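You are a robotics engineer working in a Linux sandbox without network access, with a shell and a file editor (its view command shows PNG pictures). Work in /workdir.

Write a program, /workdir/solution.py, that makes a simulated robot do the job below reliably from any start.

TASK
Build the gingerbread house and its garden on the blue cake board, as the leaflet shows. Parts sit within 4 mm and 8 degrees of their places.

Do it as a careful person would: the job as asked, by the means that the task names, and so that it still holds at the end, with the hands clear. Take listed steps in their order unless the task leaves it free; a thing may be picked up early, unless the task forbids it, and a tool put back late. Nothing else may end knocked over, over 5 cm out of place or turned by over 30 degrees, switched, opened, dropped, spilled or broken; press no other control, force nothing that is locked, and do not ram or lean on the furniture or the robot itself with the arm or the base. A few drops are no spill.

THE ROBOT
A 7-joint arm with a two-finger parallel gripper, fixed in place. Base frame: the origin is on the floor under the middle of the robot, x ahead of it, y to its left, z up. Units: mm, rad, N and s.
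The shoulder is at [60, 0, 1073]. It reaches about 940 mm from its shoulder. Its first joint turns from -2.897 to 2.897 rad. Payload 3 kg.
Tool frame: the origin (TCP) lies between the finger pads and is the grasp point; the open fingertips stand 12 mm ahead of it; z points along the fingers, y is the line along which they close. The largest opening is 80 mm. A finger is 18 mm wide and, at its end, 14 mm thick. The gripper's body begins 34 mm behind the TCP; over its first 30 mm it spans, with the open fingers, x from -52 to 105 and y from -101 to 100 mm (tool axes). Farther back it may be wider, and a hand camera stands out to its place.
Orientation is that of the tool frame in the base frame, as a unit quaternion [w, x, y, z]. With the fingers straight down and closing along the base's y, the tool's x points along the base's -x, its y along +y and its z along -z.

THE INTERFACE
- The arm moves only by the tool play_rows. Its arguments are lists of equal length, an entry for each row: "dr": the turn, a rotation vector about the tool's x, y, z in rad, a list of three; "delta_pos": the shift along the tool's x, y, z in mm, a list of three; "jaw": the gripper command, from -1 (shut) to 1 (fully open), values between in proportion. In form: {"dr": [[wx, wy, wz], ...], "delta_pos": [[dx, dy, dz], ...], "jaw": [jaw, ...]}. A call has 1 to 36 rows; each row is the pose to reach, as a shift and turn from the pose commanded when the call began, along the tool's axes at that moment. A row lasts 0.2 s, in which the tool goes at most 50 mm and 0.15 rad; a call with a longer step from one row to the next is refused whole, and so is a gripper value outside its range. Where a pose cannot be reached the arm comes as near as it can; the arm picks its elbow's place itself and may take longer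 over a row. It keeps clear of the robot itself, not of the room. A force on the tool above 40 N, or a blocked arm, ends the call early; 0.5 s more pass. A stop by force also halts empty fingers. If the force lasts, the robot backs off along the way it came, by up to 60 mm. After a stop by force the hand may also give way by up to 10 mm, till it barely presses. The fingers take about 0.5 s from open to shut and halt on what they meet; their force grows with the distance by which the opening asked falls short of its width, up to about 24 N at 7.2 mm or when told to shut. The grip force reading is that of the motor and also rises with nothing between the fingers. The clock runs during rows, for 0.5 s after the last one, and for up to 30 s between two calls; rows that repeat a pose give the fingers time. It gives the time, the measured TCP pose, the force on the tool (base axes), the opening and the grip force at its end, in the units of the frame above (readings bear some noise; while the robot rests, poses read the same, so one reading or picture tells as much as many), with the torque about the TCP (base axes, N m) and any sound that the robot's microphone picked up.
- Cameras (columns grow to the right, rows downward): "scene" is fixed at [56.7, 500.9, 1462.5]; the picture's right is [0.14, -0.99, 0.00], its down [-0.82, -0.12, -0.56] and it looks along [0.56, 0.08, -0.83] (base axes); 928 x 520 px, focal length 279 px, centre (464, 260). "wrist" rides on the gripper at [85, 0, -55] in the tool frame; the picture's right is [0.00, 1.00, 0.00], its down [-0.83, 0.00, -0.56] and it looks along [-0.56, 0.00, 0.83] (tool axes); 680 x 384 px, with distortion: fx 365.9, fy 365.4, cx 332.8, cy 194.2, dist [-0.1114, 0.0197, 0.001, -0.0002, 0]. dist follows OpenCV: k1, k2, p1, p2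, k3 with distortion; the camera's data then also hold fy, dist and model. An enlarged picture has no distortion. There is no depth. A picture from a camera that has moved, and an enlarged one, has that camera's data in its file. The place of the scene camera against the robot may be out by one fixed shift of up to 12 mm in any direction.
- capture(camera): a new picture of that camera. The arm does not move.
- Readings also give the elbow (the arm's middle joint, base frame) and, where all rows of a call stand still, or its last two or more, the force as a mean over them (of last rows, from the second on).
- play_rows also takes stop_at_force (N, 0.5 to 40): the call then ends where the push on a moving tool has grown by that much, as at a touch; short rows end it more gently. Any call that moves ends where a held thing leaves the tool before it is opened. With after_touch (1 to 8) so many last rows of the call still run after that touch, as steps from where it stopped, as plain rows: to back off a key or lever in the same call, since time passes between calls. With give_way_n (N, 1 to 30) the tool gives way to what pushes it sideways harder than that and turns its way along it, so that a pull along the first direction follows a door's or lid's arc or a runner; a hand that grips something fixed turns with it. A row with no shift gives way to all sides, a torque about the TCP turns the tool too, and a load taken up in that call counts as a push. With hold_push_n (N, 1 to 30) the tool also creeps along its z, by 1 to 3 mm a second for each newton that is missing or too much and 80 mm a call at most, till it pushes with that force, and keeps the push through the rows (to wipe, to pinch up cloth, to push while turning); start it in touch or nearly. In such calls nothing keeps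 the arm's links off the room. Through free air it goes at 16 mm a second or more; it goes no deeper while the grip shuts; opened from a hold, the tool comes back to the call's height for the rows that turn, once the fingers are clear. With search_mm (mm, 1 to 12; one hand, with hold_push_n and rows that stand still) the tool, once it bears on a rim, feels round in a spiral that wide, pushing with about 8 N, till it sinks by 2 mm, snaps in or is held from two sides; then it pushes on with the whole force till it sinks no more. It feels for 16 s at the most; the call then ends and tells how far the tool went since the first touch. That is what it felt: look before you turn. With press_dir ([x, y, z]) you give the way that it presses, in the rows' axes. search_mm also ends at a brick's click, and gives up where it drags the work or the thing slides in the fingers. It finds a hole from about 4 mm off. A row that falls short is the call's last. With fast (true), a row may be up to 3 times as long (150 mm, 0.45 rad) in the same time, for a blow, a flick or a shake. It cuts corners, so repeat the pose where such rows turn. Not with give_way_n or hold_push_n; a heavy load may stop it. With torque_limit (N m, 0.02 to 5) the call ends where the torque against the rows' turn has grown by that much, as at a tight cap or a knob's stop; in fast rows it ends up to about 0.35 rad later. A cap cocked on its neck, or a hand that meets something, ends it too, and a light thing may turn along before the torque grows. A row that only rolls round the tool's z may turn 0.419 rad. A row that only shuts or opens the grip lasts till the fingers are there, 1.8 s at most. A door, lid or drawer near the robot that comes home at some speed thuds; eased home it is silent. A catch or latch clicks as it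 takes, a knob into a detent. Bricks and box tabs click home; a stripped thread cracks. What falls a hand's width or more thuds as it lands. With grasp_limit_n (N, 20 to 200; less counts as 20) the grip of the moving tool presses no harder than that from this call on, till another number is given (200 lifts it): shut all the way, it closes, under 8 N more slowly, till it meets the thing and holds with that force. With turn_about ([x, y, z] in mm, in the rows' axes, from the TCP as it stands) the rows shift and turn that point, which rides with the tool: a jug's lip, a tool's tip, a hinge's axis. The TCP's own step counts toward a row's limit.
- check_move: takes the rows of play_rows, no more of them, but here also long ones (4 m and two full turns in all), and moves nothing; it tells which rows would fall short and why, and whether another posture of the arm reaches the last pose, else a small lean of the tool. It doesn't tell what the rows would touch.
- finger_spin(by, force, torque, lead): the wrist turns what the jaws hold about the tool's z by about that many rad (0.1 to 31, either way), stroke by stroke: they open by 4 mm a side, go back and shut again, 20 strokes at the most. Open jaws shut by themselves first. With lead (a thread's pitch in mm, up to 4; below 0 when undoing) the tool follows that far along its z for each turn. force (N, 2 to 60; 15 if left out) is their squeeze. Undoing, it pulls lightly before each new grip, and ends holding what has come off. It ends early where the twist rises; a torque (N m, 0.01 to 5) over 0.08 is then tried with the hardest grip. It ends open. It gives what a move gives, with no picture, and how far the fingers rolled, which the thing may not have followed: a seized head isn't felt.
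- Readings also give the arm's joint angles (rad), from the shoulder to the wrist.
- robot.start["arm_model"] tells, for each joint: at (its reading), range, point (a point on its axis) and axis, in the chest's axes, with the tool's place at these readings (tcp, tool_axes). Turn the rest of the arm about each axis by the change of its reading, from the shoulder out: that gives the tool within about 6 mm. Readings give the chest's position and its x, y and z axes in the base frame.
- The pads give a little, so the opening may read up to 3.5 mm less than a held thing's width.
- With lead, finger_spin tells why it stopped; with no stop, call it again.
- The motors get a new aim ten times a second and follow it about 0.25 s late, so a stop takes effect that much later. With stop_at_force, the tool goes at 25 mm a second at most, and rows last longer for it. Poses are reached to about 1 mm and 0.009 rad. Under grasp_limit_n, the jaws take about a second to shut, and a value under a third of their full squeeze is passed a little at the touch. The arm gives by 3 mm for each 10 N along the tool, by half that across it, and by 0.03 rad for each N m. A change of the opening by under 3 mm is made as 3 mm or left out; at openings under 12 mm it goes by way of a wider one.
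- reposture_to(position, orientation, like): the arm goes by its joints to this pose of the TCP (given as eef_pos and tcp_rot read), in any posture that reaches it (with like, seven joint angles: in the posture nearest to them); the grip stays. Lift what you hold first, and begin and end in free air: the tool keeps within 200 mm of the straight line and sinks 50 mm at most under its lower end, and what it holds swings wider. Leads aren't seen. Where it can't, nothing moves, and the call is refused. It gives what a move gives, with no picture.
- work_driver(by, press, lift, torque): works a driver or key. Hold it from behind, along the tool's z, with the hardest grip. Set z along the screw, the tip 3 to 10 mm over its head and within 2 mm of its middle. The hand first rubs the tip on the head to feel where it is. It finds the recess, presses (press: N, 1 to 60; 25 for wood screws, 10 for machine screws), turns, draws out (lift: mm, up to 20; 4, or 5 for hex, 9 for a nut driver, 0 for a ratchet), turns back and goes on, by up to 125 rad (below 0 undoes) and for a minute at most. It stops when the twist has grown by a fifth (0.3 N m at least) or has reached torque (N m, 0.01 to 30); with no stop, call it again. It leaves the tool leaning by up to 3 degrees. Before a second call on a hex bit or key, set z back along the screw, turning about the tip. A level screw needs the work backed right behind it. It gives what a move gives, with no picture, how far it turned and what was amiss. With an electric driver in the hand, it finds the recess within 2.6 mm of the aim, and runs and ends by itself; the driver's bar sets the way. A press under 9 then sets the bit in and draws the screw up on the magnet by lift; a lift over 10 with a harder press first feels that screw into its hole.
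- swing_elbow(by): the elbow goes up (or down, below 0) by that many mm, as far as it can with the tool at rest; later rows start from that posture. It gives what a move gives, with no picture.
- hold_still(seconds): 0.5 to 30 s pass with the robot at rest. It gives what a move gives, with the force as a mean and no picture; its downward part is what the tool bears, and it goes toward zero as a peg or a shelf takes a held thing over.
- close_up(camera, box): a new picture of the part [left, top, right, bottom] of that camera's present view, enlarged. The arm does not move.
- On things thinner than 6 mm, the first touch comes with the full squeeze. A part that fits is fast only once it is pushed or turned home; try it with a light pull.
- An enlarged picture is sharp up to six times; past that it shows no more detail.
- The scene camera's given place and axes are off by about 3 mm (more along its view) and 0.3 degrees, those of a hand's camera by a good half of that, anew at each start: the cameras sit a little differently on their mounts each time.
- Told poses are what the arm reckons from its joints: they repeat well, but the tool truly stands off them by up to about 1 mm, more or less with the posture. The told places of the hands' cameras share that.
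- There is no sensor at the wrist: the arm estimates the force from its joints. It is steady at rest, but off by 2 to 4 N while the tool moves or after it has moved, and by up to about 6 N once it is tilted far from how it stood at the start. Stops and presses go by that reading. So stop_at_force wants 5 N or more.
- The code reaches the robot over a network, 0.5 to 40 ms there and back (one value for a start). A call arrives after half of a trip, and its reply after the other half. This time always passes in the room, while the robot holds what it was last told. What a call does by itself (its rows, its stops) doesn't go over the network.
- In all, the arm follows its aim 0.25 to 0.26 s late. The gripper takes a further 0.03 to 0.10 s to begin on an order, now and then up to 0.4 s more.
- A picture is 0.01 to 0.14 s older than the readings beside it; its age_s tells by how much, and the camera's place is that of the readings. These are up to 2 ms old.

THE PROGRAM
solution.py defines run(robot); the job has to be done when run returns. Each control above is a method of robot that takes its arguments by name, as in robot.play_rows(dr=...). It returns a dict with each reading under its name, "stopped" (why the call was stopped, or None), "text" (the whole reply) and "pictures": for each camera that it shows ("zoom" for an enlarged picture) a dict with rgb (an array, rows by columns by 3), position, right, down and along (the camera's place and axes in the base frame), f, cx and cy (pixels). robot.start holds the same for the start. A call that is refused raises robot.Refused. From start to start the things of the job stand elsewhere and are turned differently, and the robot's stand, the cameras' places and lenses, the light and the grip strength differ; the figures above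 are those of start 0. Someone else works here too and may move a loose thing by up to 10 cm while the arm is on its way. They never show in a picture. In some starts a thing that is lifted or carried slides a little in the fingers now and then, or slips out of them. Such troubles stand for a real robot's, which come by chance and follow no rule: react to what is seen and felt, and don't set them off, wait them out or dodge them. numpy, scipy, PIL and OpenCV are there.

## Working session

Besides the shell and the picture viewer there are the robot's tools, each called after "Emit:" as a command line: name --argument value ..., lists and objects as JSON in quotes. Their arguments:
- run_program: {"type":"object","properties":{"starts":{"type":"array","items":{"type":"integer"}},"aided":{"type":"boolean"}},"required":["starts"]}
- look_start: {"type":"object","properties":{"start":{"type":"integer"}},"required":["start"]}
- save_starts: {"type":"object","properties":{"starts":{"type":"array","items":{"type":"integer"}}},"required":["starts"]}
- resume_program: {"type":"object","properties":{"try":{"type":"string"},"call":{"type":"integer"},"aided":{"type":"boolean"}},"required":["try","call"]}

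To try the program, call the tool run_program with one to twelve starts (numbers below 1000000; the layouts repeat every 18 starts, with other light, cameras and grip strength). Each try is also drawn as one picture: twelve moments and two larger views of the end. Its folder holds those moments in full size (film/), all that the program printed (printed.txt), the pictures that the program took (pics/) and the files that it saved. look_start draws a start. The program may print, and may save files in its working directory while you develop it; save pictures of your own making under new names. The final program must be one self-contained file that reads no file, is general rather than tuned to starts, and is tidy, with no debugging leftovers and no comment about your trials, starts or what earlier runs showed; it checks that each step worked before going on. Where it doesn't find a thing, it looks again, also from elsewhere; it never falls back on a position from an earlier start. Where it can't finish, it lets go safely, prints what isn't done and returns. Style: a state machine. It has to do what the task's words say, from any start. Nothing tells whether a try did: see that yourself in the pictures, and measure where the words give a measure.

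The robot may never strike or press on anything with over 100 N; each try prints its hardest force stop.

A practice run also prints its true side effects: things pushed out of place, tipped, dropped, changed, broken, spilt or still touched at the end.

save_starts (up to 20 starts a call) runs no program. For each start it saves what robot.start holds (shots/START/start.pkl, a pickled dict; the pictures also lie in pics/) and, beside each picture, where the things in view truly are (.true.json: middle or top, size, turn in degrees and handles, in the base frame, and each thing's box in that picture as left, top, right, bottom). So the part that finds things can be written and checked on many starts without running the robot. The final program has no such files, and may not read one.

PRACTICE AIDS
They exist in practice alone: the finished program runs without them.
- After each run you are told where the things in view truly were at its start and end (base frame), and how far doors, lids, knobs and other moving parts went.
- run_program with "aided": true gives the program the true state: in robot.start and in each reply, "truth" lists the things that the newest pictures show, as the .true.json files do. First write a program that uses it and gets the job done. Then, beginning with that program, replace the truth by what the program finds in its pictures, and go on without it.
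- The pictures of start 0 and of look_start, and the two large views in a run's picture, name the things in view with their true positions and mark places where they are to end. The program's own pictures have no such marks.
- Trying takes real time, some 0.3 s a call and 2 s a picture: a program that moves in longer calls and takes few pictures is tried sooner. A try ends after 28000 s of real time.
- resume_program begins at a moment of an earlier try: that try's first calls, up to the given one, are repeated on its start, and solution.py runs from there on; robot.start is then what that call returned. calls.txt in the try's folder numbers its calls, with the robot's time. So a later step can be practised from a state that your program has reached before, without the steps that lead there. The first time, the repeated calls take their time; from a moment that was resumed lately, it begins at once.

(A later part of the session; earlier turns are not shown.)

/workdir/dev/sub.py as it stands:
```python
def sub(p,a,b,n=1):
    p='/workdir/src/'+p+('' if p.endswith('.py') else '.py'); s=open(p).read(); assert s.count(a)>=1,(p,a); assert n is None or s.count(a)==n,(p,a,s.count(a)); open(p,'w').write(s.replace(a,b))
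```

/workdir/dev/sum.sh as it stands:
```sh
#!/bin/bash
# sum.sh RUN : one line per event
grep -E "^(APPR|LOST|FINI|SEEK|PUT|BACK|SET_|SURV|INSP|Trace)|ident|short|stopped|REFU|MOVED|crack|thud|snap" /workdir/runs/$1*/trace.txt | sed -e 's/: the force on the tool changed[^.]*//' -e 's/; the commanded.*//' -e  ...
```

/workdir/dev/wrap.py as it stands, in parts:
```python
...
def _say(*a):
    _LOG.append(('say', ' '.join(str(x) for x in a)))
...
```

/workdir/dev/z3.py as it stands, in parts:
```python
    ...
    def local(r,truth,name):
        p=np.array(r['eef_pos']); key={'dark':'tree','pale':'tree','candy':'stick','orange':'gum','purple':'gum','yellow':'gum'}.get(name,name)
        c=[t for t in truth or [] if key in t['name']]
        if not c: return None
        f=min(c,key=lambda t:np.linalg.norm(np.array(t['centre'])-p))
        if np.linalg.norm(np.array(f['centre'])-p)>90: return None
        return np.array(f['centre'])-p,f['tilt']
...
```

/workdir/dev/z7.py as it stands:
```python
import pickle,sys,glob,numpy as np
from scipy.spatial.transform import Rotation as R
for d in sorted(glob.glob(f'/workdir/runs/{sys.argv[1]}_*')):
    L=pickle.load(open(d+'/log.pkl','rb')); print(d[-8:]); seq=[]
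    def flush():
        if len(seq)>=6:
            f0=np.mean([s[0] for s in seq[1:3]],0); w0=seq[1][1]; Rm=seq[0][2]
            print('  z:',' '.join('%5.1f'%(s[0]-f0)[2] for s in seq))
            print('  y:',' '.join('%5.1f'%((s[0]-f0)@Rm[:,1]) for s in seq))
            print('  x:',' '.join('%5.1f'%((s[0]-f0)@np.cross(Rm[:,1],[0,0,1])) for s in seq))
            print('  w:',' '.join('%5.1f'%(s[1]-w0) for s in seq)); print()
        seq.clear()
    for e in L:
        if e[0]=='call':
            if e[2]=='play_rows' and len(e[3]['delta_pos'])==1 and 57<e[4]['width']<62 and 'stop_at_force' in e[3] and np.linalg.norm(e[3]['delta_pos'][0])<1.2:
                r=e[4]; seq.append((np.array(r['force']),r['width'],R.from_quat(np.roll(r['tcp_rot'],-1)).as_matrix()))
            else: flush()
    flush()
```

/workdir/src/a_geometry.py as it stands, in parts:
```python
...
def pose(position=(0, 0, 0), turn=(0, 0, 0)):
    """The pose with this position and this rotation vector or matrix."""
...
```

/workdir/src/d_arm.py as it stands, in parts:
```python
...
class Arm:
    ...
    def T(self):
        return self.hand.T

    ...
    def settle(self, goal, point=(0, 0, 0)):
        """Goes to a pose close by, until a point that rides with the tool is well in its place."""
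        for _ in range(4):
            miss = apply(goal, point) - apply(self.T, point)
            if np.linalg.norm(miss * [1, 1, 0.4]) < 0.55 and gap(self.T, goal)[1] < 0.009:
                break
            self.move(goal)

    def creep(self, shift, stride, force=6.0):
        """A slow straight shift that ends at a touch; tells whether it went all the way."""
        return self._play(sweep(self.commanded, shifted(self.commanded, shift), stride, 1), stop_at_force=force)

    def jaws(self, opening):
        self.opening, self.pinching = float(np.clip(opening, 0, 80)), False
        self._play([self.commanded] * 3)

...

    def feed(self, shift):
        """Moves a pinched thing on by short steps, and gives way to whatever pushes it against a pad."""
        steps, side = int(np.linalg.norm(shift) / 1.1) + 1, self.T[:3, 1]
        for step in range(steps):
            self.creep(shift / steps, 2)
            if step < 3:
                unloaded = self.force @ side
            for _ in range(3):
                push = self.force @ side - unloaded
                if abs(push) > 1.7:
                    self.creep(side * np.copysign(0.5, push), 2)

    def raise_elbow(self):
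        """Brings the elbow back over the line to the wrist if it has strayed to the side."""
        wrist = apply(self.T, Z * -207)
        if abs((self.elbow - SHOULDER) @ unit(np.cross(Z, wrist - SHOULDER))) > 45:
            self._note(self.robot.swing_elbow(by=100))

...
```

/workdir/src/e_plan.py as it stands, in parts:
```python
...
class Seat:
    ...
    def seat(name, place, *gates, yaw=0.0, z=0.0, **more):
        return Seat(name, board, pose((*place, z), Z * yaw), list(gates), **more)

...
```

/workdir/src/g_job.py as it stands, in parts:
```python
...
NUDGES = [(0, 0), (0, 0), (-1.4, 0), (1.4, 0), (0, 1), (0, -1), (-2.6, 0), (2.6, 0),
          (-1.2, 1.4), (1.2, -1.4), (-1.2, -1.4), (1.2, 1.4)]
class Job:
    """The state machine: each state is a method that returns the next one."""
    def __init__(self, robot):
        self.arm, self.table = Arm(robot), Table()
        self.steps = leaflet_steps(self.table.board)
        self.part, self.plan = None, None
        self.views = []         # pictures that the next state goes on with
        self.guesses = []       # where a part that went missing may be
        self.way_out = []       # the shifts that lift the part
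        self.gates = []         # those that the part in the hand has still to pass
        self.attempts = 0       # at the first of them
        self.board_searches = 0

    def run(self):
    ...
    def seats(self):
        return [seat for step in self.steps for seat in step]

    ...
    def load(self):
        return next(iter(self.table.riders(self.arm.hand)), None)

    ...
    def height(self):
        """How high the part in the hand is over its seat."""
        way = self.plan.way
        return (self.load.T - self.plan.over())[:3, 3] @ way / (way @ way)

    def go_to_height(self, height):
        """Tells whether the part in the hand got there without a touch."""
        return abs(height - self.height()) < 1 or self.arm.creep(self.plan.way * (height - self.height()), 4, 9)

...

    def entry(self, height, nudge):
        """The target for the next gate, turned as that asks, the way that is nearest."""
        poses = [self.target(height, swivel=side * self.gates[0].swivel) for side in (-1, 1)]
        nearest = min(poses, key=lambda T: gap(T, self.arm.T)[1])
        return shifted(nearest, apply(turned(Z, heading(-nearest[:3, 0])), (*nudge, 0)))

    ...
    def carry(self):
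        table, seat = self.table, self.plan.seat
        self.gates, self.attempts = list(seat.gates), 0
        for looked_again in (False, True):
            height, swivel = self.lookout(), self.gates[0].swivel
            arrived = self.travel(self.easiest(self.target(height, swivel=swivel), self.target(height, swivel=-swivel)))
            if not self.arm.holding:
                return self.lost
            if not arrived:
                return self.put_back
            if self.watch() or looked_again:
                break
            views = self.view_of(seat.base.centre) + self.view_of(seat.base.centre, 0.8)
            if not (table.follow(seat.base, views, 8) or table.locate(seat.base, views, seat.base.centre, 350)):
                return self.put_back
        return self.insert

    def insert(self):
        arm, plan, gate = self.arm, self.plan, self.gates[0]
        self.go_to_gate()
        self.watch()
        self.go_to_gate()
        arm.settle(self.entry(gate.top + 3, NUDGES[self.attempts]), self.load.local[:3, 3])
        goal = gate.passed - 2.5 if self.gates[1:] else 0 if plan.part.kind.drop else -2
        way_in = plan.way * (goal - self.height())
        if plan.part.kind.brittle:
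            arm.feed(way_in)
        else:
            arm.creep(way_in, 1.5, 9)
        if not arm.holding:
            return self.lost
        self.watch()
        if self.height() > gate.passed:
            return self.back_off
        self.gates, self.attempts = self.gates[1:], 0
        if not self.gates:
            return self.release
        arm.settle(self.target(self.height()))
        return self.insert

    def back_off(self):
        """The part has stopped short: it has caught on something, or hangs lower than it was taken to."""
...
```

```bash
cd /workdir; ls runs | tail -12; cat > /tmp/q.py <<'EOF'
import pickle,glob
d=sorted(glob.glob('/workdir/runs/048_*'))[0]
L=pickle.load(open(d+'/log.pkl','rb'))
n=0
for e in L:
    if e[0]=='call' and e[2]=='play_rows' and 57<e[4]['width']<62:
        n+=1
        if n<45: print(e[1],len(e[3]['delta_pos']),[round(x,1) for x in e[3]['delta_pos'][-1]],e[4]['force'],e[4]['width'],[k for k in e[3]])
EOF
python3 /tmp/q.py | cut -c1-170
```

```text
047_start245
047_start250
048_start212
048_start239
048_start245
048_start258
048_start262
048_start267
049_start212
049_start245
049_start258
049_start262
131 3 [0.0, 0.0, 0.0] [-1.1, -0.3, 1.5] 60.1 ['delta_pos', 'dr', 'jaw']
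132 6 [0.1, 0.0, -16.0] [-0.5, -1.3, 0.0] 60.1 ['delta_pos', 'dr', 'jaw', 'stop_at_force']
133 5 [0.2, 0.0, -25.0] [-1.2, -0.3, 0.5] 60.1 ['delta_pos', 'dr', 'jaw', 'stop_at_force']
135 29 [258.4, 464.8, 3.9] [1.2, -0.5, 1.2] 60.1 ['delta_pos', 'dr', 'jaw']
138 6 [-0.1, -0.0, 21.3] [-0.8, 0.2, 0.6] 60.1 ['delta_pos', 'dr', 'jaw', 'stop_at_force']
141 2 [-0.0, 1.5, 0.5] [-1.0, 0.2, 0.6] 60.1 ['delta_pos', 'dr', 'jaw']
142 1 [-0.0, 0.0, 1.4] [-0.8, 0.3, 0.4] 60.1 ['delta_pos', 'dr', 'jaw', 'stop_at_force']
143 1 [-0.0, 0.0, 1.4] [-0.1, 0.3, 0.6] 60.1 ['delta_pos', 'dr', 'jaw', 'stop_at_force']
144 1 [-0.0, 0.0, 1.4] [0.2, 0.7, 0.1] 60.1 ['delta_pos', 'dr', 'jaw', 'stop_at_force']
145 1 [-0.0, 0.0, 1.4] [-1.0, -0.1, 1.1] 60.1 ['delta_pos', 'dr', 'jaw', 'stop_at_force']
146 1 [-0.0, 0.0, 1.4] [0.6, 1.5, 2.6] 60.1 ['delta_pos', 'dr', 'jaw', 'stop_at_force']
147 1 [-0.0, 0.0, 1.4] [1.8, 2.5, 2.2] 60.3 ['delta_pos', 'dr', 'jaw', 'stop_at_force']
148 1 [-0.0, 0.0, 1.4] [2.3, 3.2, 2.5] 60.3 ['delta_pos', 'dr', 'jaw', 'stop_at_force']
149 1 [-0.0, 0.0, 1.4] [-0.3, -0.8, 1.1] 59.4 ['delta_pos', 'dr', 'jaw', 'stop_at_force']
150 1 [-0.0, 0.0, 1.4] [0.3, 0.1, 1.8] 59.4 ['delta_pos', 'dr', 'jaw', 'stop_at_force']
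220 3 [0.0, 0.0, 0.0] [0.6, -0.8, 1.2] 60.1 ['delta_pos', 'dr', 'jaw']
221 6 [-0.0, 0.0, -16.0] [-0.9, 1.1, -0.1] 60.1 ['delta_pos', 'dr', 'jaw', 'stop_at_force']
222 5 [0.0, 0.1, -25.0] [0.8, -0.7, 0.2] 60.1 ['delta_pos', 'dr', 'jaw', 'stop_at_force']
224 23 [104.5, 392.6, 3.9] [0.1, 0.0, 1.2] 59.8 ['delta_pos', 'dr', 'jaw']
227 5 [0.0, 0.0, 16.9] [0.1, -0.6, 1.4] 59.8 ['delta_pos', 'dr', 'jaw', 'stop_at_force']
230 2 [1.8, 0.4, -0.2] [-0.2, -0.9, 1.8] 59.8 ['delta_pos', 'dr', 'jaw']
231 1 [0.0, 0.0, 1.4] [0.0, -1.3, 1.6] 59.8 ['delta_pos', 'dr', 'jaw', 'stop_at_force']
232 1 [0.0, 0.0, 1.4] [0.0, -1.4, 1.4] 59.8 ['delta_pos', 'dr', 'jaw', 'stop_at_force']
233 1 [0.0, 0.0, 1.4] [0.6, -0.9, 1.1] 59.8 ['delta_pos', 'dr', 'jaw', 'stop_at_force']
234 1 [0.0, 0.0, 1.4] [-0.7, -0.9, 1.2] 59.8 ['delta_pos', 'dr', 'jaw', 'stop_at_force']
235 1 [0.0, 0.0, 1.4] [1.1, 0.5, 2.8] 60.1 ['delta_pos', 'dr', 'jaw', 'stop_at_force']
236 1 [0.0, 0.0, 1.4] [0.8, 1.4, 1.9] 60.3 ['delta_pos', 'dr', 'jaw', 'stop_at_force']
```

```bash
cd /workdir; sed -i 's/<1.2:/<1.6:/' dev/z7.py; ./py z7.py 049 | head -150
```

```text
start212
  z:   0.3   0.4  -0.4  -0.1   0.2   0.3   0.8   0.8   1.4   2.1   2.1   1.2
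  y:  -0.7  -0.3   0.3   0.6   0.3   0.0  -1.2  -0.6  -0.5  -0.3  -0.6  -0.6
  x:  -0.2  -0.6   0.6   0.1   0.9   0.2  -0.2  -0.5  -0.4   0.1  -0.3  -0.2
  w:   0.0   0.0   0.0   0.0   0.0   0.0   0.0   0.0   0.0   0.0   0.0   0.0

  z:  -1.1  -0.2   0.2   0.2  -0.2  -0.2  -0.3  -0.9  -1.1  -0.5  -0.7
  y:  -0.8  -0.6   0.6   0.5   1.4   2.1   1.3   1.6   1.1   1.1   0.8
  x:   0.7  -0.1   0.1   0.9   0.2   1.2   0.8   1.1   1.2   0.6   1.5
  w:   0.0   0.0   0.0   0.0   0.0   0.0   0.0   0.0   0.0   0.0   0.0

  z:   0.8   0.0   0.0  -0.4   0.2   2.2   2.4   2.8  -1.2  -1.0  -0.6  -0.9
  y:  -0.2  -0.3   0.3   0.0  -1.0  -0.1   0.9   1.8  -0.3  -0.2  -1.0  -0.7
  x:  -0.5  -0.2   0.2  -0.1  -0.6  -0.7  -0.8  -1.0  -0.1  -0.2   0.0  -0.6
  w:   0.0   0.0   0.0   0.0   0.0   0.0   0.2   0.2  -0.7  -0.7  -0.7  -0.7

start245
  z:  -0.2  -0.2   0.2   0.3   0.1   0.1   0.1   0.4   0.4   0.4   0.2   1.0
  y:  -0.4  -0.0   0.0  -0.2  -0.1  -0.1  -0.0  -0.2  -0.2  -0.3  -0.3   0.2
  x:  -0.1   0.2  -0.2  -0.2  -0.5  -0.3  -0.4  -0.4  -0.4  -0.5  -0.7  -0.6
  w:   0.0   0.0   0.0   0.0   0.0   0.0   0.0   0.0   0.0   0.0   0.0   0.0

  z:  -0.3  -0.1   0.1   0.5   0.5   0.2   0.1   0.3   0.0   0.0  -0.1   0.0
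  y:  -0.2  -0.2   0.2  -0.1  -0.1   0.2   0.2   0.2   0.0  -0.1  -0.4  -0.4
  x:  -0.0   0.1  -0.1  -0.1  -0.1  -0.3  -0.3   0.0  -0.1   0.1  -0.0   0.1
  w:   0.0   0.0   0.0   0.0   0.0   0.0   0.0   0.0   0.0   0.0   0.0   0.0

  z:  -0.3   0.1  -0.1   0.2  -0.2   0.2   0.1   0.2   0.4   0.6   0.4   0.2
  y:  -0.1   0.1  -0.1  -0.1  -0.4  -0.5  -0.5  -0.6  -0.3  -0.3  -0.7  -0.8
  x:  -0.3   0.0  -0.0  -0.0   0.1   0.1   0.4   0.3   0.3   0.4   0.5   0.3
  w:   0.0   0.0   0.0   0.0   0.0   0.0   0.0   0.0   0.0   0.0   0.0   0.0

  z:  -0.9  -0.2   0.1   0.3   0.3   0.1  -0.8  -0.7  -0.4  -0.2   0.1   0.2
  y:  -0.2  -0.0   0.0  -0.1  -0.2  -0.4  -0.6  -0.2  -0.0   0.2   0.2   0.4
  x:  -0.3  -0.2   0.2   0.0  -0.0  -0.4  -0.5  -0.3  -0.3  -0.5  -0.5  -0.7
  w:   0.0   0.0   0.0   0.0   0.0   0.0   0.0   0.0   0.0   0.0   0.0   0.0

  z:  -0.4  -0.1   0.1   0.2   0.6   1.6   2.3   2.4   2.2   1.8   2.2   3.2   2.8   3.0   0.7
  y:  -0.0  -0.1   0.1  -0.1   0.3   1.2   1.5   2.5   2.6   1.5   1.1   2.3   0.8   0.8   0.4
  x:   0.2  -0.0   0.0   0.1   0.2   0.5  -0.0   0.7   0.6   0.4   0.1  -1.3  -0.7  -0.1  -0.3
  w:   0.0   0.0   0.0   0.0   0.0   0.0   0.1   0.1   0.1   0.3   0.4   0.8   0.6   0.6   0.4

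  z:  -0.6  -0.1   0.1   0.1   0.2   0.2   1.2   0.5   0.5   0.2   0.4   0.5
  y:   0.1   0.1  -0.1   0.0  -0.1  -0.5   0.3   0.2  -0.2  -0.3  -0.1  -0.3
  x:   0.1   0.1  -0.1  -0.1  -0.2  -0.5  -0.8  -0.3  -0.7  -0.6  -0.5  -0.4
  w:   0.0   0.0   0.0   0.0   0.0   0.0   0.0   0.0   0.0   0.0   0.0   0.0

  z:  -0.3  -0.3   0.3   0.3   2.0   2.5   4.3   6.0   8.9   0.6   0.8   0.6   0.5   0.8   0.8   2.4
  y:  -0.3  -0.1   0.1   0.5   0.1  -0.3  -1.6  -1.3  -2.0  -2.2  -2.4  -1.0  -0.4   0.1   0.2   0.9
  x:   0.2  -0.0   0.0   0.1   0.2   0.6   0.6  -0.6  -2.0  -0.3   0.1   0.3   0.0  -0.2  -0.0  -0.0
  w:   0.0   0.0   0.0  -0.3  -0.3  -0.3  -0.3  -0.3  -0.3  -0.3  -0.3  -0.3  -0.3  -0.3  -0.3  -0.3

  z:  -0.4  -0.2   0.1   0.3   0.4   0.9  -0.2  -0.3  -0.1  -0.2   0.0  -0.1   0.6
  y:  -0.0  -0.0   0.0   0.0   0.6   2.0   0.4   0.1  -0.2  -0.4  -0.6  -0.7  -0.3
  x:   0.3   0.1  -0.1  -0.1  -0.4  -0.3  -0.3  -0.2   0.1  -0.3  -0.2  -0.2  -0.5
  w:   0.0   0.0   0.0   0.0  -0.1  -0.1  -0.1  -0.1  -0.1  -0.1  -0.1  -0.1  -0.1

  z:  -0.4  -0.1   0.1   0.0   1.4   2.9   4.6   7.2  -0.2  -0.3   0.1   0.5
  y:  -0.5  -0.0   0.0   0.2   0.4   0.3   0.2   0.7   0.8   0.7   0.8   0.6
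  x:  -0.2  -0.0   0.0  -0.2  -0.2  -0.5  -0.6  -1.4  -1.1  -0.7  -0.8  -0.6
  w:   0.0   0.0   0.0   0.0   0.0   0.0   0.0   0.0  -0.5  -0.5  -0.5  -0.5

start258
  z:   0.4  -0.1   0.1   0.6   0.5   0.8   0.7   0.4   0.5  -0.7   0.2   0.6   2.2
  y:  -0.1   0.6  -0.6   1.4   1.3   0.2   0.2   0.3   0.8   0.1  -0.9  -0.5  -0.2
  x:   1.4   0.6  -0.6  -0.2  -0.3  -0.9  -0.2  -0.1   0.8   0.6   0.6  -0.2   0.0
  w:   0.0   0.0   0.2   0.0   0.0   0.0   0.0   0.0   0.0   0.0   0.0   0.2   0.2

  z:  -0.3  -0.4   0.4   0.2  -0.6   0.9   0.4   0.0  -0.4   1.3   0.9   1.7   2.7   2.0   0.3
  y:   0.3  -0.4   0.4  -0.8   0.4  -1.1  -1.6  -1.7  -0.6  -1.1  -0.9  -0.4  -2.1  -0.2  -0.5
  x:   0.5   0.3  -0.3  -0.5   1.1   0.9   0.5   0.1   0.4  -0.3   0.4  -0.2  -1.9  -1.4  -1.1
  w:   0.0   0.0   0.0   0.0   0.0   0.2   0.4   0.4   0.4   0.4   0.5   0.8   0.8   0.8   0.8

  z:  -0.3   0.0   0.0  -0.7  -1.2  -1.1  -1.4  -1.3  -0.9  -0.3  -0.1   0.1
  y:   0.4  -0.2   0.2  -0.5   0.1   0.3   1.7   1.7   1.1   1.3   1.5   1.8
  x:   0.2   0.3  -0.3  -0.2   0.4   0.9   1.0   0.4  -0.5  -1.2  -1.3  -0.1
  w:   0.0   0.0   0.0   0.2   0.2   0.2   0.0   0.0   0.2   0.2   0.0   0.2

  z:  -0.6   0.1  -0.0   0.3   0.3   1.0   2.7   3.2   2.2   3.5   3.0  -0.3  -0.0  -0.6
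  y:   0.3   0.1  -0.1   0.2   0.8  -0.7  -2.6  -2.7   1.2   1.0  -1.0   0.1  -0.7  -0.2
  x:  -0.1   0.1  -0.1  -0.3  -0.3  -0.7  -1.4  -0.7  -0.8  -0.7   0.1  -0.4  -0.7  -0.3
  w:   0.0   0.0   0.0   0.0   0.2   0.2   0.4   0.4   0.4   0.4   0.7  -0.6  -0.6  -0.6

start262
  z:   0.5   0.2  -0.2  -0.2   0.0   0.1  -0.8  -0.8  -1.6  -1.6  -1.4  -2.3
  y:  -0.1  -0.1   0.1   0.0   0.1   0.1   0.4   0.3  -0.1  -0.1   0.2   0.6
  x:   0.4  -0.0   0.0  -0.2  -0.5  -0.5  -0.3   0.3   0.8   0.4   0.4  -0.2
  w:   0.0   0.0   0.0   0.0   0.0   0.0   0.0   0.0   0.0   0.0   0.0   0.0

  z:  -0.6  -0.2   0.2   1.0   1.2   1.8   1.3   1.4   1.4   3.1   2.0   1.9   1.5   1.3
  y:  -0.2  -0.3   0.3   0.1  -0.2  -0.6  -1.3  -1.2  -1.4  -3.5  -1.5  -1.2   0.5  -0.2
  x:   1.2   0.3  -0.3  -0.7  -0.4  -0.3  -0.1   1.0   1.5   1.0   1.6   1.6   0.2   0.6
  w:   0.0   0.0   0.0   0.0   0.0   0.0   0.0   0.0   0.0   0.0   0.0   0.0   0.0   0.0

  z:   0.1  -0.1   0.2   0.8   0.8   0.8   0.5   1.1   1.1   0.8   0.6   0.2
  y:  -0.7   0.0  -0.0   0.5  -0.2   0.3   0.2   0.4   1.0   0.5   0.3   0.3
  x:  -0.5  -0.2   0.2   0.3   0.3   0.1  -0.1  -0.8  -0.1  -0.1  -0.5   0.2
  w:   0.0   0.0   0.0   0.0   0.0   0.0   0.0   0.0   0.0   0.0   0.0   0.0

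  z:  -0.2  -0.2   0.2   0.0  -0.1   0.4   1.5   0.5   0.1  -0.1   0.0  -0.4  -0.9
  y:  -0.0   0.1  -0.1  -0.0  -0.1  -0.0  -2.3  -0.6   0.4   0.3   0.4   0.8   0.9
  x:   0.3   0.2  -0.2   0.0   0.5   0.2  -0.7   0.2  -0.3  -0.1   0.4   0.8   1.1
  w:   0.0   0.0   0.0   0.0   0.0   0.0   0.0   0.0   0.0   0.0   0.0   0.0   0.0

  z:   0.5   0.0   0.0   0.5   0.7   1.0   1.2   0.7   0.8   1.1   0.7   0.6
  y:   0.3   0.0  -0.0   0.3   0.9   0.5  -0.4  -0.4  -0.5  -0.2  -0.6  -0.6
  x:   0.2  -0.0   0.0   0.4   0.1   0.6   0.8  -0.0  -0.4   0.0   0.1   0.1
  w:   0.0   0.0   0.0   0.0   0.0   0.0   0.0   0.0   0.0   0.0   0.0   0.0

  z:  -0.9  -0.3   0.4   0.8   0.7   0.4  -0.1   0.2   0.7   1.2   1.2   0.9
  y:   0.2  -0.0   0.0  -0.3  -0.1  -0.5  -0.6  -0.7  -0.5  -0.7  -0.6  -0.4
  x:   0.3   0.1  -0.1  -0.3  -0.2  -0.3   0.1   0.1  -0.3  -0.5  -1.1  -0.7
  w:   0.0   0.0   0.0   0.0   0.0   0.0   0.0   0.0   0.0   0.0   0.0   0.0

  z:   0.1  -0.1   0.1  -0.4   1.2   1.5   2.7   3.2   2.5   2.3   3.6   4.1   2.0   0.7   0.8   1.0   1.0
  y:  -1.1  -0.3   0.3   0.3  -2.0  -0.7  -1.1  -2.5  -2.0  -1.2  -1.2  -1.9  -2.8   0.2   0.9   1.2   0.9
  x:   0.4   0.2  -0.2  -0.8  -1.6  -1.0  -1.2  -1.8  -0.3  -0.9  -1.2  -2.2  -2.1  -1.1  -1.3  -1.3  -0.7
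  w:   0.0   0.0   0.0   0.0   0.0   0.0   0.3   0.3   0.3   0.3   0.3   0.6   0.6   0.3   0.3   0.3   0.3

  z:  -0.7  -0.0   0.1   0.2   0.1   0.5   0.5   0.2   0.1  -0.2  -0.1   0.1   0.2  -0.4
  y:   0.5   0.1  -0.1   0.3   0.1   0.5   0.2  -0.0   0.4  -0.0   0.7   1.7   2.0   0.5
  x:   0.3  -0.1   0.1  -0.0  -0.2   0.0   0.6   0.9   1.0   0.9   0.7   0.6   0.6   0.5
  w:   0.0   0.0   0.0   0.0   0.0   0.0   0.0   0.0   0.0   0.0   0.0   0.0   0.0   0.0

  z:   0.4  -0.1   0.1   0.5   2.4   4.0   2.9   3.3   3.5   0.4  -0.1
  y:  -0.2  -0.1   0.1  -0.3   0.0  -0.0  -1.2  -0.7  -0.9  -0.6  -0.4
  x:  -0.7   0.1  -0.1  -0.1   0.1   0.3  -0.0   0.5   0.8   0.1   0.2
  w:   0.0   0.0   0.0   0.0   0.0   0.0   0.3   0.6   1.1  -0.8  -0.8
```

```bash
cd /workdir; cat dev/mk.py; cat dev/ev.sh; ls dev/*.py | tr '\n' ' '
```

```text
"""mk.py final | dev [stop=N] [resume=RUN:CALL]"""
import sys,glob,pickle,base64
src='\n'.join(open(f).read() for f in sorted(glob.glob('/workdir/src/*.py')))
opt=dict(a.split('=') for a in sys.argv[2:])
if sys.argv[1]=='dev':
    res=''
    if 'resume' in opt:
        run,call=opt['resume'].split(':'); L=pickle.load(open(glob.glob(f'/workdir/runs/{run}*/log.pkl')[0],'rb'))
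        ev=[e for e in L if e[0]=='state' and e[2]==int(call)]; e=ev[int(opt.get('k',0))]
        res=base64.b64encode(pickle.dumps((opt.get('state',e[1]),e[2],e[3]))).decode(); print('resume at',e[1])
    src+=open('/workdir/dev/wrap.py').read()+f'\n_STOP={opt.get("stop",99)}\n_RESUME={res!r}\n'
    if 'extra' in opt: src+=open(opt['extra']).read()
open('/workdir/solution.py','w').write(src); compile(src,'s','exec'); print(len(src.splitlines()),'lines')
#!/bin/bash
# ev.sh RUNNO : unusual events of every start
for d in /workdir/runs/$1_*; do r=$(basename $d); echo -n "${r#*_}: "; /workdir/dev/sum.sh $r 400 | awk '
/^AP/{ if($3=="dark"||$3=="pale"||$3=="candy"||$4=="gumdrop") p=$3"-"$4; else p=$3; t=""; if(/LEAN/) t=t" lean"; if(/try [2-9]/) t=t" try"$NF; if(!/try/) t=t" park"; if(t!="") printf "%s%s%s; ", p,$2,t; next}
/^short/{n++;next}
/^BACK_OFF/{printf "B(%s%s) ",p,$2; next}
/^(SEEK|LOST|PUT|SET_|Trace|INSP)/{printf "%s(%s%s) ",$1,p,$2; next}
/^SCAN/{printf "SCAN%s ",$2; next}
/False/{printf "False "; next}
/left the tool|REFU|thud|crash/{printf "[%s] ",substr($0,length($0)-30); next}
END{print "short x" n+0}'; done
dev/audit.py dev/bundle.py dev/c3.py dev/cases.py dev/cases2.py dev/dr.py dev/dry.py dev/dry2.py dev/ds.py dev/err.py dev/err2.py dev/ex1.py dev/ex10.py dev/ex11.py dev/ex12.py dev/ex13.py dev/ex14.py dev/ex15.py dev/ex16.py dev/ex17.py dev/ex2.py dev/ex3.py dev/ex4.py dev/ex5.py dev/ex6.py dev/ex7.py dev/ex8.py dev/ex9.py dev/exlib.py dev/fen.py dev/fin.py dev/g1.py dev/g3.py dev/g4.py dev/g5.py dev/gf.py dev/grips.py dev/gum.py dev/gum2.py dev/gum3.py dev/gum4.py dev/gv.py dev/hand.py dev/held.py dev/hs.py dev/hs2.py dev/hs3.py dev/hs4.py dev/hyp.py dev/idt.py dev/jw.py dev/lib.py dev/mk.py dev/models.py dev/multi.py dev/pc.py dev/prof.py dev/q.py dev/rank.py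 dev/rect.py dev/relerr.py dev/rep.py dev/shapefit.py dev/show.py dev/showtag.py dev/sq.py dev/stk.py dev/stk2.py dev/sub.py dev/t1.py dev/t10.py dev/t11.py dev/t2.py dev/t20.py dev/t3.py dev/t4.py dev/t5.py dev/t6.py dev/t7.py dev/t8.py dev/t9.py dev/tonesdef.py dev/top.py dev/top2.py dev/tri.py dev/wrap.py dev/z1.py dev/z2.py dev/z3.py dev/z4.py dev/z5.py dev/z6.py dev/z7.py 
```

```bash
cd /workdir; cat dev/wrap.py; cat > /tmp/e.py <<'EOF'
import sys; sys.path.insert(0,'/workdir/dev')
from sub import sub
s=open('/workdir/src/d_arm.py').read()
a=s[s.index('    def feed(self, shift):'):s.index('    def raise_elbow')]
sub('d_arm',a,'''    def feed(self, shift):
        """A shift by steps so short that it ends before a touch breaks anything; tells the push along the jaws."""
        steps, forces = int(np.linalg.norm(shift) / 1.1) + 1, []
        for _ in range(steps):
            self.creep(shift / steps, 2)
            forces.append(self.force)
            push = self.force - np.mean(forces[:3][-2:], axis=0)
            sideways = push @ self.T[:3, 1]
            if max(push[2], abs(sideways)) > 1.9:
                break
        return sideways

''')
sub('g_job','''            arm.feed(way_in)
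''','''            self.yielded += np.clip(0.4 * arm.feed(way_in), -0.8, 0.8)
''')
sub('g_job','''        arm.settle(self.entry(gate.top + 3, NUDGES[self.attempts]), self.load.local[:3, 3])
''','''        arm.settle(self.entry(gate.top + 3), self.load.local[:3, 3])
''')
sub('g_job','''    def entry(self, height, nudge):
        """The target for the next gate, turned as that asks, the way that is nearest."""
''','''    def entry(self, height):
        """The target for the next attempt at a gate, turned as that asks, the way that is nearest."""
        along, across = NUDGES[self.attempts]
''')
sub('g_job','''(*nudge, 0)))''','''(along, across + self.yielded, 0)))''')
sub('g_job','''        self.gates, self.attempts = list(seat.gates), 0
''','''        self.gates, self.attempts, self.yielded = list(seat.gates), 0, 0.0
''')
sub('g_job','''        self.board_searches = 0
''','''        self.yielded = 0.0      # by how much its aim gives way, along the jaws, to what it has touched there
        self.board_searches = 0
''')
EOF
python3 /tmp/e.py; grep -n "entry(" src/*.py
```

```text
# ======================= development wrapper =======================
import pickle as _pk, time as _time, traceback as _tb, base64 as _b64
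_LOG, _CUR = [], {'call': 0, 'state': '', 'truth': None, 'job': None, 'time': 0}
def _r(T): t = twist(T); return '[%.1f %.1f %.1f|%.1f %.1f %.1f]' % (*t[:3], *np.degrees(t[3:]))
def _name(b):
    t = _CUR['job'].table
    return getattr(b, 'name', None) or {id(t.board): 'board', id(t.rack): 'rack', id(t.tray): 'tray', id(t.leaflet): 'leaflet'}.get(id(b), '?')
def _say(*a):
    _LOG.append(('say', ' '.join(str(x) for x in a)))
class _Proxy:
    def __init__(self, robot): self.r, self.start, self.Refused = robot, robot.start, robot.Refused
    def __getattr__(self, name):
        def call(**k):
            _CUR['call'] += 1; t = _time.time()
            try: rep = getattr(self.r, name)(**k)
            except self.r.Refused as e:
                _say('   REFUSED', name, str(e)[:200]); raise
            if rep.get('truth'): _CUR['truth'] = rep['truth']
            _CUR['time'] = rep.get('time_s', _CUR['time'])
            _LOG.append(('call', _CUR['call'], name, k, {a: b for a, b in rep.items() if a != 'pictures'}, _time.time() - t))
            if name == 'check_move':
                if 'would fall short' in rep: _say('   short', str(rep['would fall short'])[:160])
            elif name != 'close_up':
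                _say('   #%d %s n%d d%s f%s w%.1f g%.0f %s' % (_CUR['call'], name[:4], len(k.get('jaw', [])), np.round(k.get('delta_pos', [[0]])[-1], 1).tolist(), rep['force'], rep['width'], rep['grasp_force'], (rep['stopped'] or '')[:90] + str(rep.get('heard', '') or '')))
            return rep
        return call
def _snap(job):
    B = job.table.bodies; idx = {id(b): i for i, b in enumerate(B)}; idx[id(job.arm.hand)] = -1
    return [(b.local.copy(), idx[id(b.carrier)] if b.carrier else None, b.T.copy()) for b in B]
_look, _fit, _locate = Arm.look, fit, Table.locate
def _look2(self, camera='wrist', box=None):
    v = _look(self, camera, box); v.id = _CUR['call']
    _LOG.append(('view', v.id, v.T.copy(), v.focal, v.middle, self.T.copy(), self.width, self.gains, _CUR['state'], _snap(_CUR['job']), _CUR['truth']))
    return v
Arm.look = _look2
def _truth_err(b):
    c = b.centre; best = min(_CUR['truth'] or [], key=lambda t: np.linalg.norm(c - t['centre']), default=None)
    if best is None or np.linalg.norm(c - best['centre']) > 12: return ''
    return ' err%s %.0f t%s' % (np.round(c - best['centre'], 1).tolist(), np.degrees(wrapped(2 * (heading(b.T[:3, 0]) - rad(best['yaw']))) / 2), best['tilt'])
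def fit(body, views, others, spread, reach, riders=(), frame=None):
    before = body.T; s = _fit(body, views, others, spread, reach, riders, frame)
    if not _CUR.get('quiet'):
        F = before if frame is None else frame
        _say('  fit %s %s %.2f %s%s' % (_name(body), [v.id for v in views], s, _r(inverse(F) @ body.T @ inverse(before) @ F), _truth_err(body)))
        _LOG.append(('fit', _name(body), _CUR['job'].table.bodies.index(body), [v.id for v in views], s, before, np.array(spread), reach, frame, _snap(_CUR['job'])))
    _CUR['best'] = max(_CUR.get('best', 0), s); _CUR.setdefault('all', []).append(s)
    return s
def _locate2(self, body, *a, **k):
    _CUR['quiet'], _CUR['best'] = True, 0; ok = _locate(self, body, *a, **k); _CUR['quiet'] = False
    _say('  locate', _name(body), [v.id for v in a[0]], ok, '%.2f' % _CUR['best'], _r(body.T), _truth_err(body)); return ok
Table.locate = _locate2
_refit_held = Table.refit_held
def _rh(self, part, squash, views, pads, caught):
    before = part.T; _CUR['quiet'], _CUR['best'], _CUR['all'] = True, 0, []; r = _refit_held(self, part, squash, views, pads, caught); _CUR['quiet'] = False
    _say('  held', part.name, [v.id for v in views], 'as %.2f best %.2f' % (_CUR['all'][0], _CUR['best']), 'MOVED ' + _r(inverse(pads) @ part.T @ inverse(before) @ pads) if gap(before, part.T)[0] > 0.01 else '', _truth_err(part)); return r
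Table.refit_held = _rh
def _id2(self, _identify, part, views, *a):
    _CUR['quiet'], _CUR['best'], _CUR['all'] = True, 0, []; ok = _identify(self, part, views, *a); _CUR['quiet'] = False
    seat = _CUR['job'].plan.seated if _CUR['job'].plan else NOWHERE
    _say('  ident', part.name, [v.id for v in views], ok, np.round(_CUR['all'][:3] + [_CUR['best']], 2).tolist(), _r(inverse(seat) @ part.T) if gap(seat, part.T)[0] < 20 else 'at' + _r(part.T), _truth_err(part))
    _LOG.append(('fit', part.name, self.bodies.index(part), [v.id for v in views], _CUR['best'], part.T, None, 0, None, _snap(_CUR['job']))); return ok
Table.identify = lambda self, *a, f=Table.identify: _id2(self, f, *a)
Table.confirm = lambda self, *a, f=Table.confirm: _id2(self, f, *a)
def _state(job):
    P = job.table.parts; S = [s for st in job.steps for s in st]; plan = job.plan
    d = dict(snap=_snap(job), seats=[(P.index(s.part) if s.part else None, s.tries) for s in S], corr=job.arm.correction, cloth=job.table.cloth.astype(np.int16) if len(_LOG) and _CUR['state'] in ('choose', 'seek') else None, gains=job.arm.gains, opening=job.arm.opening, plan=None)
    if plan: d['plan'] = {**vars(plan), 'part': P.index(plan.part), 'seat': S.index(plan.seat) if plan.seat in S else 0, 'grip': vars(plan.grip)}
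    return _pk.loads(_pk.dumps(d))
def _restore(job, d):
    B, P, S = job.table.bodies, job.table.parts, [s for st in job.steps for s in st]
    for b, (local, c, _) in zip(B, d['snap']): b.carrier, b.local = (None if c is None else job.arm.hand if c < 0 else B[c]), local
    for s, (p, n) in zip(S, d['seats']): s.part, s.tries = (None if p is None else P[p]), n
    job.arm.correction, job.arm.gains, job.arm.opening = d['corr'], d['gains'], d['opening']
    job.table.cloth = d['cloth'].astype(float) if d.get('cloth') is not None else job.table.cloth; job.part = P[d['plan']['part']] if d['plan'] else None
    job.gates = list(S[d['plan']['seat']].gates) if d['plan'] else []
    if d['plan']: p = d['plan']; p.pop('drop', 0); job.plan = Plan(**{**p, 'part': P[p['part']], 'seat': S[p['seat']], 'grip': Grip(**p['grip'])})
def run(robot):
    job = _CUR['job'] = Job(_Proxy(robot)); state = job.find_board; t0 = _time.time(); _CUR['truth'] = robot.start.get('truth')
    if _RESUME:
        name, _CUR['call'], d = _pk.loads(_b64.b64decode(_RESUME)); _restore(job, d); state = getattr(job, name)
    try:
        while state:
            n = _CUR['state'] = state.__name__; p = job.plan
            extra = ''
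            if n == 'approach': extra = '%s grip %s%s open %.0f/%.0f try %d' % (p.part.name, _r(p.grip.pose @ inverse(pointing(0))), ' LEAN%.0f' % np.degrees(twist(p.grip.tipped)[3]) if p.grip.span > p.grip.width else '', p.pick_opening, p.place_opening, p.seat.tries)
            if n in ('release', 'check'): extra = p.part.name + ' off ' + _r(inverse(p.seated) @ p.part.T)
            _say('%s @%d t%.0f real%.0f %s' % (n.upper(), _CUR['call'], _CUR['time'], _time.time() - t0, extra))
            _LOG.append(('state', n, _CUR['call'], _state(job)))
            if n == 'choose' and sum(bool(s.part) for st in job.steps for s in st) >= _STOP: break
            state = state()
    except Exception:
        print(_tb.format_exc()[-900:]); _say(_tb.format_exc())
    finally:
        _LOG.append(('state', 'end', _CUR['call'], _state(job)))
        _pk.dump(_LOG, open('log.pkl', 'wb')); open('trace.txt', 'w').write('\n'.join(e[1] for e in _LOG if e[0] == 'say') + '\n')
        print('real %.0f s, sim %.0f s, calls %d' % (_time.time() - t0, _CUR['time'], _CUR['call']))
src/g_job.py:328:    def entry(self, height):
src/g_job.py:376:        arm.settle(self.entry(gate.top + 3), self.load.local[:3, 3])
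```

```bash
cd /workdir; cat > dev/ex18.py <<'EOF'

_steps0=leaflet_steps
def leaflet_steps(board):
    s=_steps0(board); return [s[8]]
_insert0,_entry0=Job.insert,Job.entry
_OFF=[0,0]
def entry(self,height): return _entry0(self,height)@pose((_OFF[0],_OFF[1],0))
Job.entry=entry
def insert(self):
    arm,plan,gates=self.arm,self.plan,list(self.gates)
    if self.attempts==0 and plan.seat in self.seats and not getattr(plan,'done',0):
        plan.done=1
        offs=((0,0),(0,0.8),(0,-0.8),(0,1.4),(0,-1.4),(1.8,0),(-1.8,0),(0,2.0),(0,-2.0)) if plan.seat is self.seats[0] else ((0,0),(0,-1.1),(0,1.1),(1,1.6),(-1,-1.6),(0,-2.5),(0,2.5))
        for off in offs:
            _OFF[:]=off; self.gates,self.attempts,self.yielded=list(gates),0,0.0
            self.go_to_height(gates[0].top+12); _say('  OFFSET',off); hist=[]
            while True:
                nxt=_insert0(self)
                hist.append('h%.1f y%.1f w%.1f'%(self.height() if self.load else -9,self.yielded,arm.width))
                if nxt.__name__!='back_off': break
                nxt=self.back_off()
                if nxt.__name__!='insert': break
            _say('  RESULT',off,nxt.__name__,*hist)
            if nxt.__name__!='release': _OFF[:]=0,0; return self.choose if nxt.__name__=='lostx' else None
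        _OFF[:]=0,0; self.gates,self.attempts,self.yielded=list(gates),0,0.0
        self.go_to_height(gates[0].top+12)
    return _insert0(self)
Job.insert=insert
Job.seek=lambda self: None
_st0=_state
def _state(job):
    if job.plan and hasattr(job.plan,'done'): return None
    return _st0(job)
EOF
python3 dev/mk.py dev extra=dev/ex18.py
```

```text
2351 lines
```

Emit:
run_program --starts '[245,258,262,212]' --aided true

```text
start 245: the program ran to its end; ended at 834 s after 812 calls; force stops 0; side effects: house fence1 broken; picture: runs/050_start245/film.png
truly, at the start (base frame, mm): cake board middle [540.0, 401.0, 754.0], turned -42.0 degrees; gingerbread gable middle [380.0, 658.0, 802.0], turned -40.0 degrees; gingerbread wall middle [288.0, 667.0, 779.0], turned -40.0 degrees; gingerbread roof middle [801.0, 299.0, 757.0], turned -47.0 degrees; dark tree biscuit middle [201.0, 601.0, 785.0], turned -40.0 degrees; pale tree biscuit middle [236.0, 642.0, 789.0], turned -40.0 degrees; fence wafer middle [167.0, 560.0, 767.0], turned -40.0 degrees; candy stick middle [330.0, 493.0, 778.0], turned -40.0 degrees; gingerbread gable middle [384.0, 725.0, 802.0], turned -40.0 degrees; gingerbread wall middle [374.0, 595.0, 779.0], turned -40.0 degrees; gingerbread roof middle [877.0, 219.0, 757.0], turned -47.0 degrees; dark tree biscuit middle [270.0, 543.0, 785.0], turned -40.0 degrees; pale tree biscuit middle [304.0, 584.0, 789.0], turned -40.0 degrees; fence wafer middle [236.0, 502.0, 767.0], turned -40.0 degrees; candy stick middle [364.0, 533.0, 778.0], turned -40.0 degrees; chocolate door middle [296.0, 452.0, 773.0], turned -40.0 degrees
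truly, at the end (base frame, mm): cake board middle [540.0, 401.0, 754.0], turned -42.0 degrees; gingerbread gable middle [380.0, 658.0, 802.0], turned -40.0 degrees; gingerbread wall middle [288.0, 667.0, 779.0], turned -40.0 degrees; gingerbread roof middle [801.0, 299.0, 757.0], turned -47.0 degrees; dark tree biscuit middle [201.0, 601.0, 785.0], turned -40.0 degrees; pale tree biscuit middle [236.0, 642.0, 789.0], turned -40.0 degrees; candy stick middle [330.0, 493.0, 778.0], turned -40.0 degrees; gingerbread gable middle [384.0, 725.0, 802.0], turned -40.0 degrees; gingerbread wall middle [374.0, 595.0, 779.0], turned -40.0 degrees; gingerbread roof middle [877.0, 219.0, 757.0], turned -47.0 degrees; dark tree biscuit middle [270.0, 543.0, 785.0], turned -40.0 degrees; pale tree biscuit middle [304.0, 584.0, 789.0], turned -40.0 degrees; fence wafer middle [-16122.0, 4596.0, -59983.0], turned 138.0 degrees; candy stick middle [364.0, 533.0, 778.0], turned -40.0 degrees; chocolate door middle [296.0, 452.0, 773.0], turned -40.0 degrees; biscuit rack middle [315.0, 612.0, 751.0], turned -40.0 degrees
real 1910 s, sim 834 s, calls 812

start 258: the program ran to its end; ended at 398 s after 353 calls; force stops 0; side effects: house fence1 broken; house board is still touched; bit~0/1 is still touched; bit~0/2 is still touched; picture: runs/050_start258/film.png
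truly, at the start (base frame, mm): cake board middle [476.0, 472.0, 754.0], turned -47.0 degrees; gingerbread gable middle [331.0, 740.0, 802.0], turned -42.0 degrees; gingerbread wall middle [239.0, 751.0, 779.0], turned -42.0 degrees; gingerbread roof middle [708.0, 345.0, 757.0], turned -42.0 degrees; dark tree biscuit middle [151.0, 687.0, 785.0], turned -42.0 degrees; pale tree biscuit middle [186.0, 727.0, 789.0], turned -42.0 degrees; fence wafer middle [115.0, 648.0, 767.0], turned -42.0 degrees; candy stick middle [276.0, 576.0, 778.0], turned -42.0 degrees; gingerbread gable middle [336.0, 806.0, 802.0], turned -42.0 degrees; gingerbread wall middle [323.0, 676.0, 779.0], turned -42.0 degrees; gingerbread roof middle [789.0, 270.0, 757.0], turned -42.0 degrees; dark tree biscuit middle [218.0, 628.0, 785.0], turned -42.0 degrees; pale tree biscuit middle [253.0, 667.0, 789.0], turned -42.0 degrees; fence wafer middle [183.0, 588.0, 767.0], turned -42.0 degrees; candy stick middle [311.0, 615.0, 778.0], turned -42.0 degrees; chocolate door middle [241.0, 536.0, 773.0], turned -42.0 degrees
truly, at the end (base frame, mm): cake board middle [476.0, 472.0, 754.0], turned -47.0 degrees; gingerbread gable middle [331.0, 740.0, 802.0], turned -42.0 degrees; gingerbread wall middle [239.0, 751.0, 779.0], turned -42.0 degrees; gingerbread roof middle [708.0, 345.0, 757.0], turned -42.0 degrees; dark tree biscuit middle [151.0, 687.0, 785.0], turned -42.0 degrees; pale tree biscuit middle [186.0, 727.0, 789.0], turned -42.0 degrees; fence wafer middle [115.0, 648.0, 767.0], turned -42.0 degrees; candy stick middle [276.0, 576.0, 778.0], turned -42.0 degrees; gingerbread gable middle [336.0, 806.0, 802.0], turned -42.0 degrees; gingerbread wall middle [323.0, 676.0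, 779.0], turned -42.0 degrees; gingerbread roof middle [789.0, 270.0, 757.0], turned -42.0 degrees; dark tree biscuit middle [218.0, 628.0, 785.0], turned -42.0 degrees; pale tree biscuit middle [253.0, 667.0, 789.0], turned -42.0 degrees; fence wafer middle [-16193.0, 4667.0, -59983.0], turned 132.0 degrees; candy stick middle [311.0, 615.0, 778.0], turned -42.0 degrees; chocolate door middle [241.0, 536.0, 773.0], turned -42.0 degrees
real 985 s, sim 398 s, calls 353

start 262: the program ran to its end; ended at 365 s after 338 calls; force stops 0; side effects: house fence1 broken; picture: runs/050_start262/film.png
truly, at the start (base frame, mm): cake board middle [568.0, 442.0, 754.0], turned 42.0 degrees; gingerbread gable middle [435.0, 695.0, 802.0], turned -53.0 degrees; gingerbread wall middle [347.0, 723.0, 779.0], turned -53.0 degrees; gingerbread roof middle [819.0, 305.0, 757.0], turned -46.0 degrees; dark tree biscuit middle [248.0, 679.0, 785.0], turned -53.0 degrees; pale tree biscuit middle [290.0, 711.0, 789.0], turned -53.0 degrees; fence wafer middle [205.0, 647.0, 767.0], turned -53.0 degrees; candy stick middle [349.0, 545.0, 778.0], turned -53.0 degrees; gingerbread gable middle [453.0, 758.0, 802.0], turned -53.0 degrees; gingerbread wall middle [414.0, 634.0, 779.0], turned -53.0 degrees; gingerbread roof middle [895.0, 226.0, 757.0], turned -46.0 degrees; dark tree biscuit middle [302.0, 607.0, 785.0], turned -53.0 degrees; pale tree biscuit middle [344.0, 639.0, 789.0], turned -53.0 degrees; fence wafer middle [259.0, 575.0, 767.0], turned -53.0 degrees; candy stick middle [391.0, 577.0, 778.0], turned -53.0 degrees; chocolate door middle [306.0, 513.0, 773.0], turned -53.0 degrees
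truly, at the end (base frame, mm): cake board middle [568.0, 442.0, 754.0], turned 42.0 degrees; gingerbread gable middle [435.0, 695.0, 802.0], turned -53.0 degrees; gingerbread wall middle [347.0, 723.0, 779.0], turned -53.0 degrees; gingerbread roof middle [819.0, 305.0, 757.0], turned -46.0 degrees; dark tree biscuit middle [248.0, 679.0, 785.0], turned -53.0 degrees; pale tree biscuit middle [290.0, 711.0, 789.0], turned -53.0 degrees; fence wafer middle [205.0, 647.0, 767.0], turned -53.0 degrees; candy stick middle [349.0, 545.0, 778.0], turned -53.0 degrees; gingerbread gable middle [453.0, 758.0, 802.0], turned -53.0 degrees; gingerbread wall middle [414.0, 634.0, 779.0], turned -53.0 degrees; gingerbread roof middle [895.0, 226.0, 757.0], turned -46.0 degrees; dark tree biscuit middle [302.0, 607.0, 785.0], turned -53.0 degrees; pale tree biscuit middle [344.0, 639.0, 789.0], turned -53.0 degrees; fence wafer middle [-16087.0, 4632.0, -59983.0], turned -138.0 degrees; candy stick middle [391.0, 577.0, 778.0], turned -53.0 degrees; chocolate door middle [306.0, 513.0, 773.0], turned -53.0 degrees
real 886 s, sim 365 s, calls 338

start 212: the program ran to its end; ended at 207 s after 149 calls; force stops 0; side effects: house fence0 broken; picture: runs/050_start212/film.png
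truly, at the start (base frame, mm): cake board middle [455.0, 456.0, 754.0], turned 52.0 degrees; gingerbread gable middle [287.0, 687.0, 802.0], turned -46.0 degrees; gingerbread wall middle [196.0, 704.0, 779.0], turned -46.0 degrees; gingerbread roof middle [677.0, 316.0, 757.0], turned -45.0 degrees; dark tree biscuit middle [103.0, 647.0, 785.0], turned -46.0 degrees; pale tree biscuit middle [141.0, 684.0, 789.0], turned -46.0 degrees; fence wafer middle [65.0, 610.0, 767.0], turned -46.0 degrees; candy stick middle [221.0, 527.0, 778.0], turned -46.0 degrees; gingerbread gable middle [296.0, 752.0, 802.0], turned -46.0 degrees; gingerbread wall middle [274.0, 624.0, 779.0], turned -46.0 degrees; gingerbread roof middle [754.0, 237.0, 757.0], turned -45.0 degrees; dark tree biscuit middle [166.0, 583.0, 785.0], turned -46.0 degrees; pale tree biscuit middle [204.0, 620.0, 789.0], turned -46.0 degrees; fence wafer middle [128.0, 545.0, 767.0], turned -46.0 degrees; candy stick middle [259.0, 564.0, 778.0], turned -46.0 degrees; chocolate door middle [183.0, 490.0, 773.0], turned -46.0 degrees
truly, at the end (base frame, mm): cake board middle [455.0, 456.0, 754.0], turned 52.0 degrees; gingerbread gable middle [287.0, 687.0, 802.0], turned -46.0 degrees; gingerbread wall middle [196.0, 704.0, 779.0], turned -46.0 degrees; dark tree biscuit middle [103.0, 647.0, 785.0], turned -46.0 degrees; pale tree biscuit middle [141.0, 684.0, 789.0], turned -46.0 degrees; fence wafer middle [-11985.0, 389.0, -59983.0], turned -129.0 degrees; candy stick middle [221.0, 527.0, 778.0], turned -46.0 degrees; gingerbread gable middle [296.0, 752.0, 802.0], turned -46.0 degrees; gingerbread wall middle [274.0, 624.0, 779.0], turned -46.0 degrees; dark tree biscuit middle [166.0,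 583.0, 785.0], turned -46.0 degrees; pale tree biscuit middle [204.0, 620.0, 789.0], turned -46.0 degrees; fence wafer middle [128.0, 545.0, 767.0], turned -46.0 degrees; candy stick middle [259.0, 564.0, 778.0], turned -46.0 degrees; chocolate door middle [183.0, 490.0, 773.0], turned -46.0 degrees; biscuit chimney middle [562.0, 288.0, 765.0], turned 156.0 degrees; gumdrop middle [493.0, 254.0, 751.0], turned -36.0 degrees
real 454 s, sim 207 s, calls 149
```

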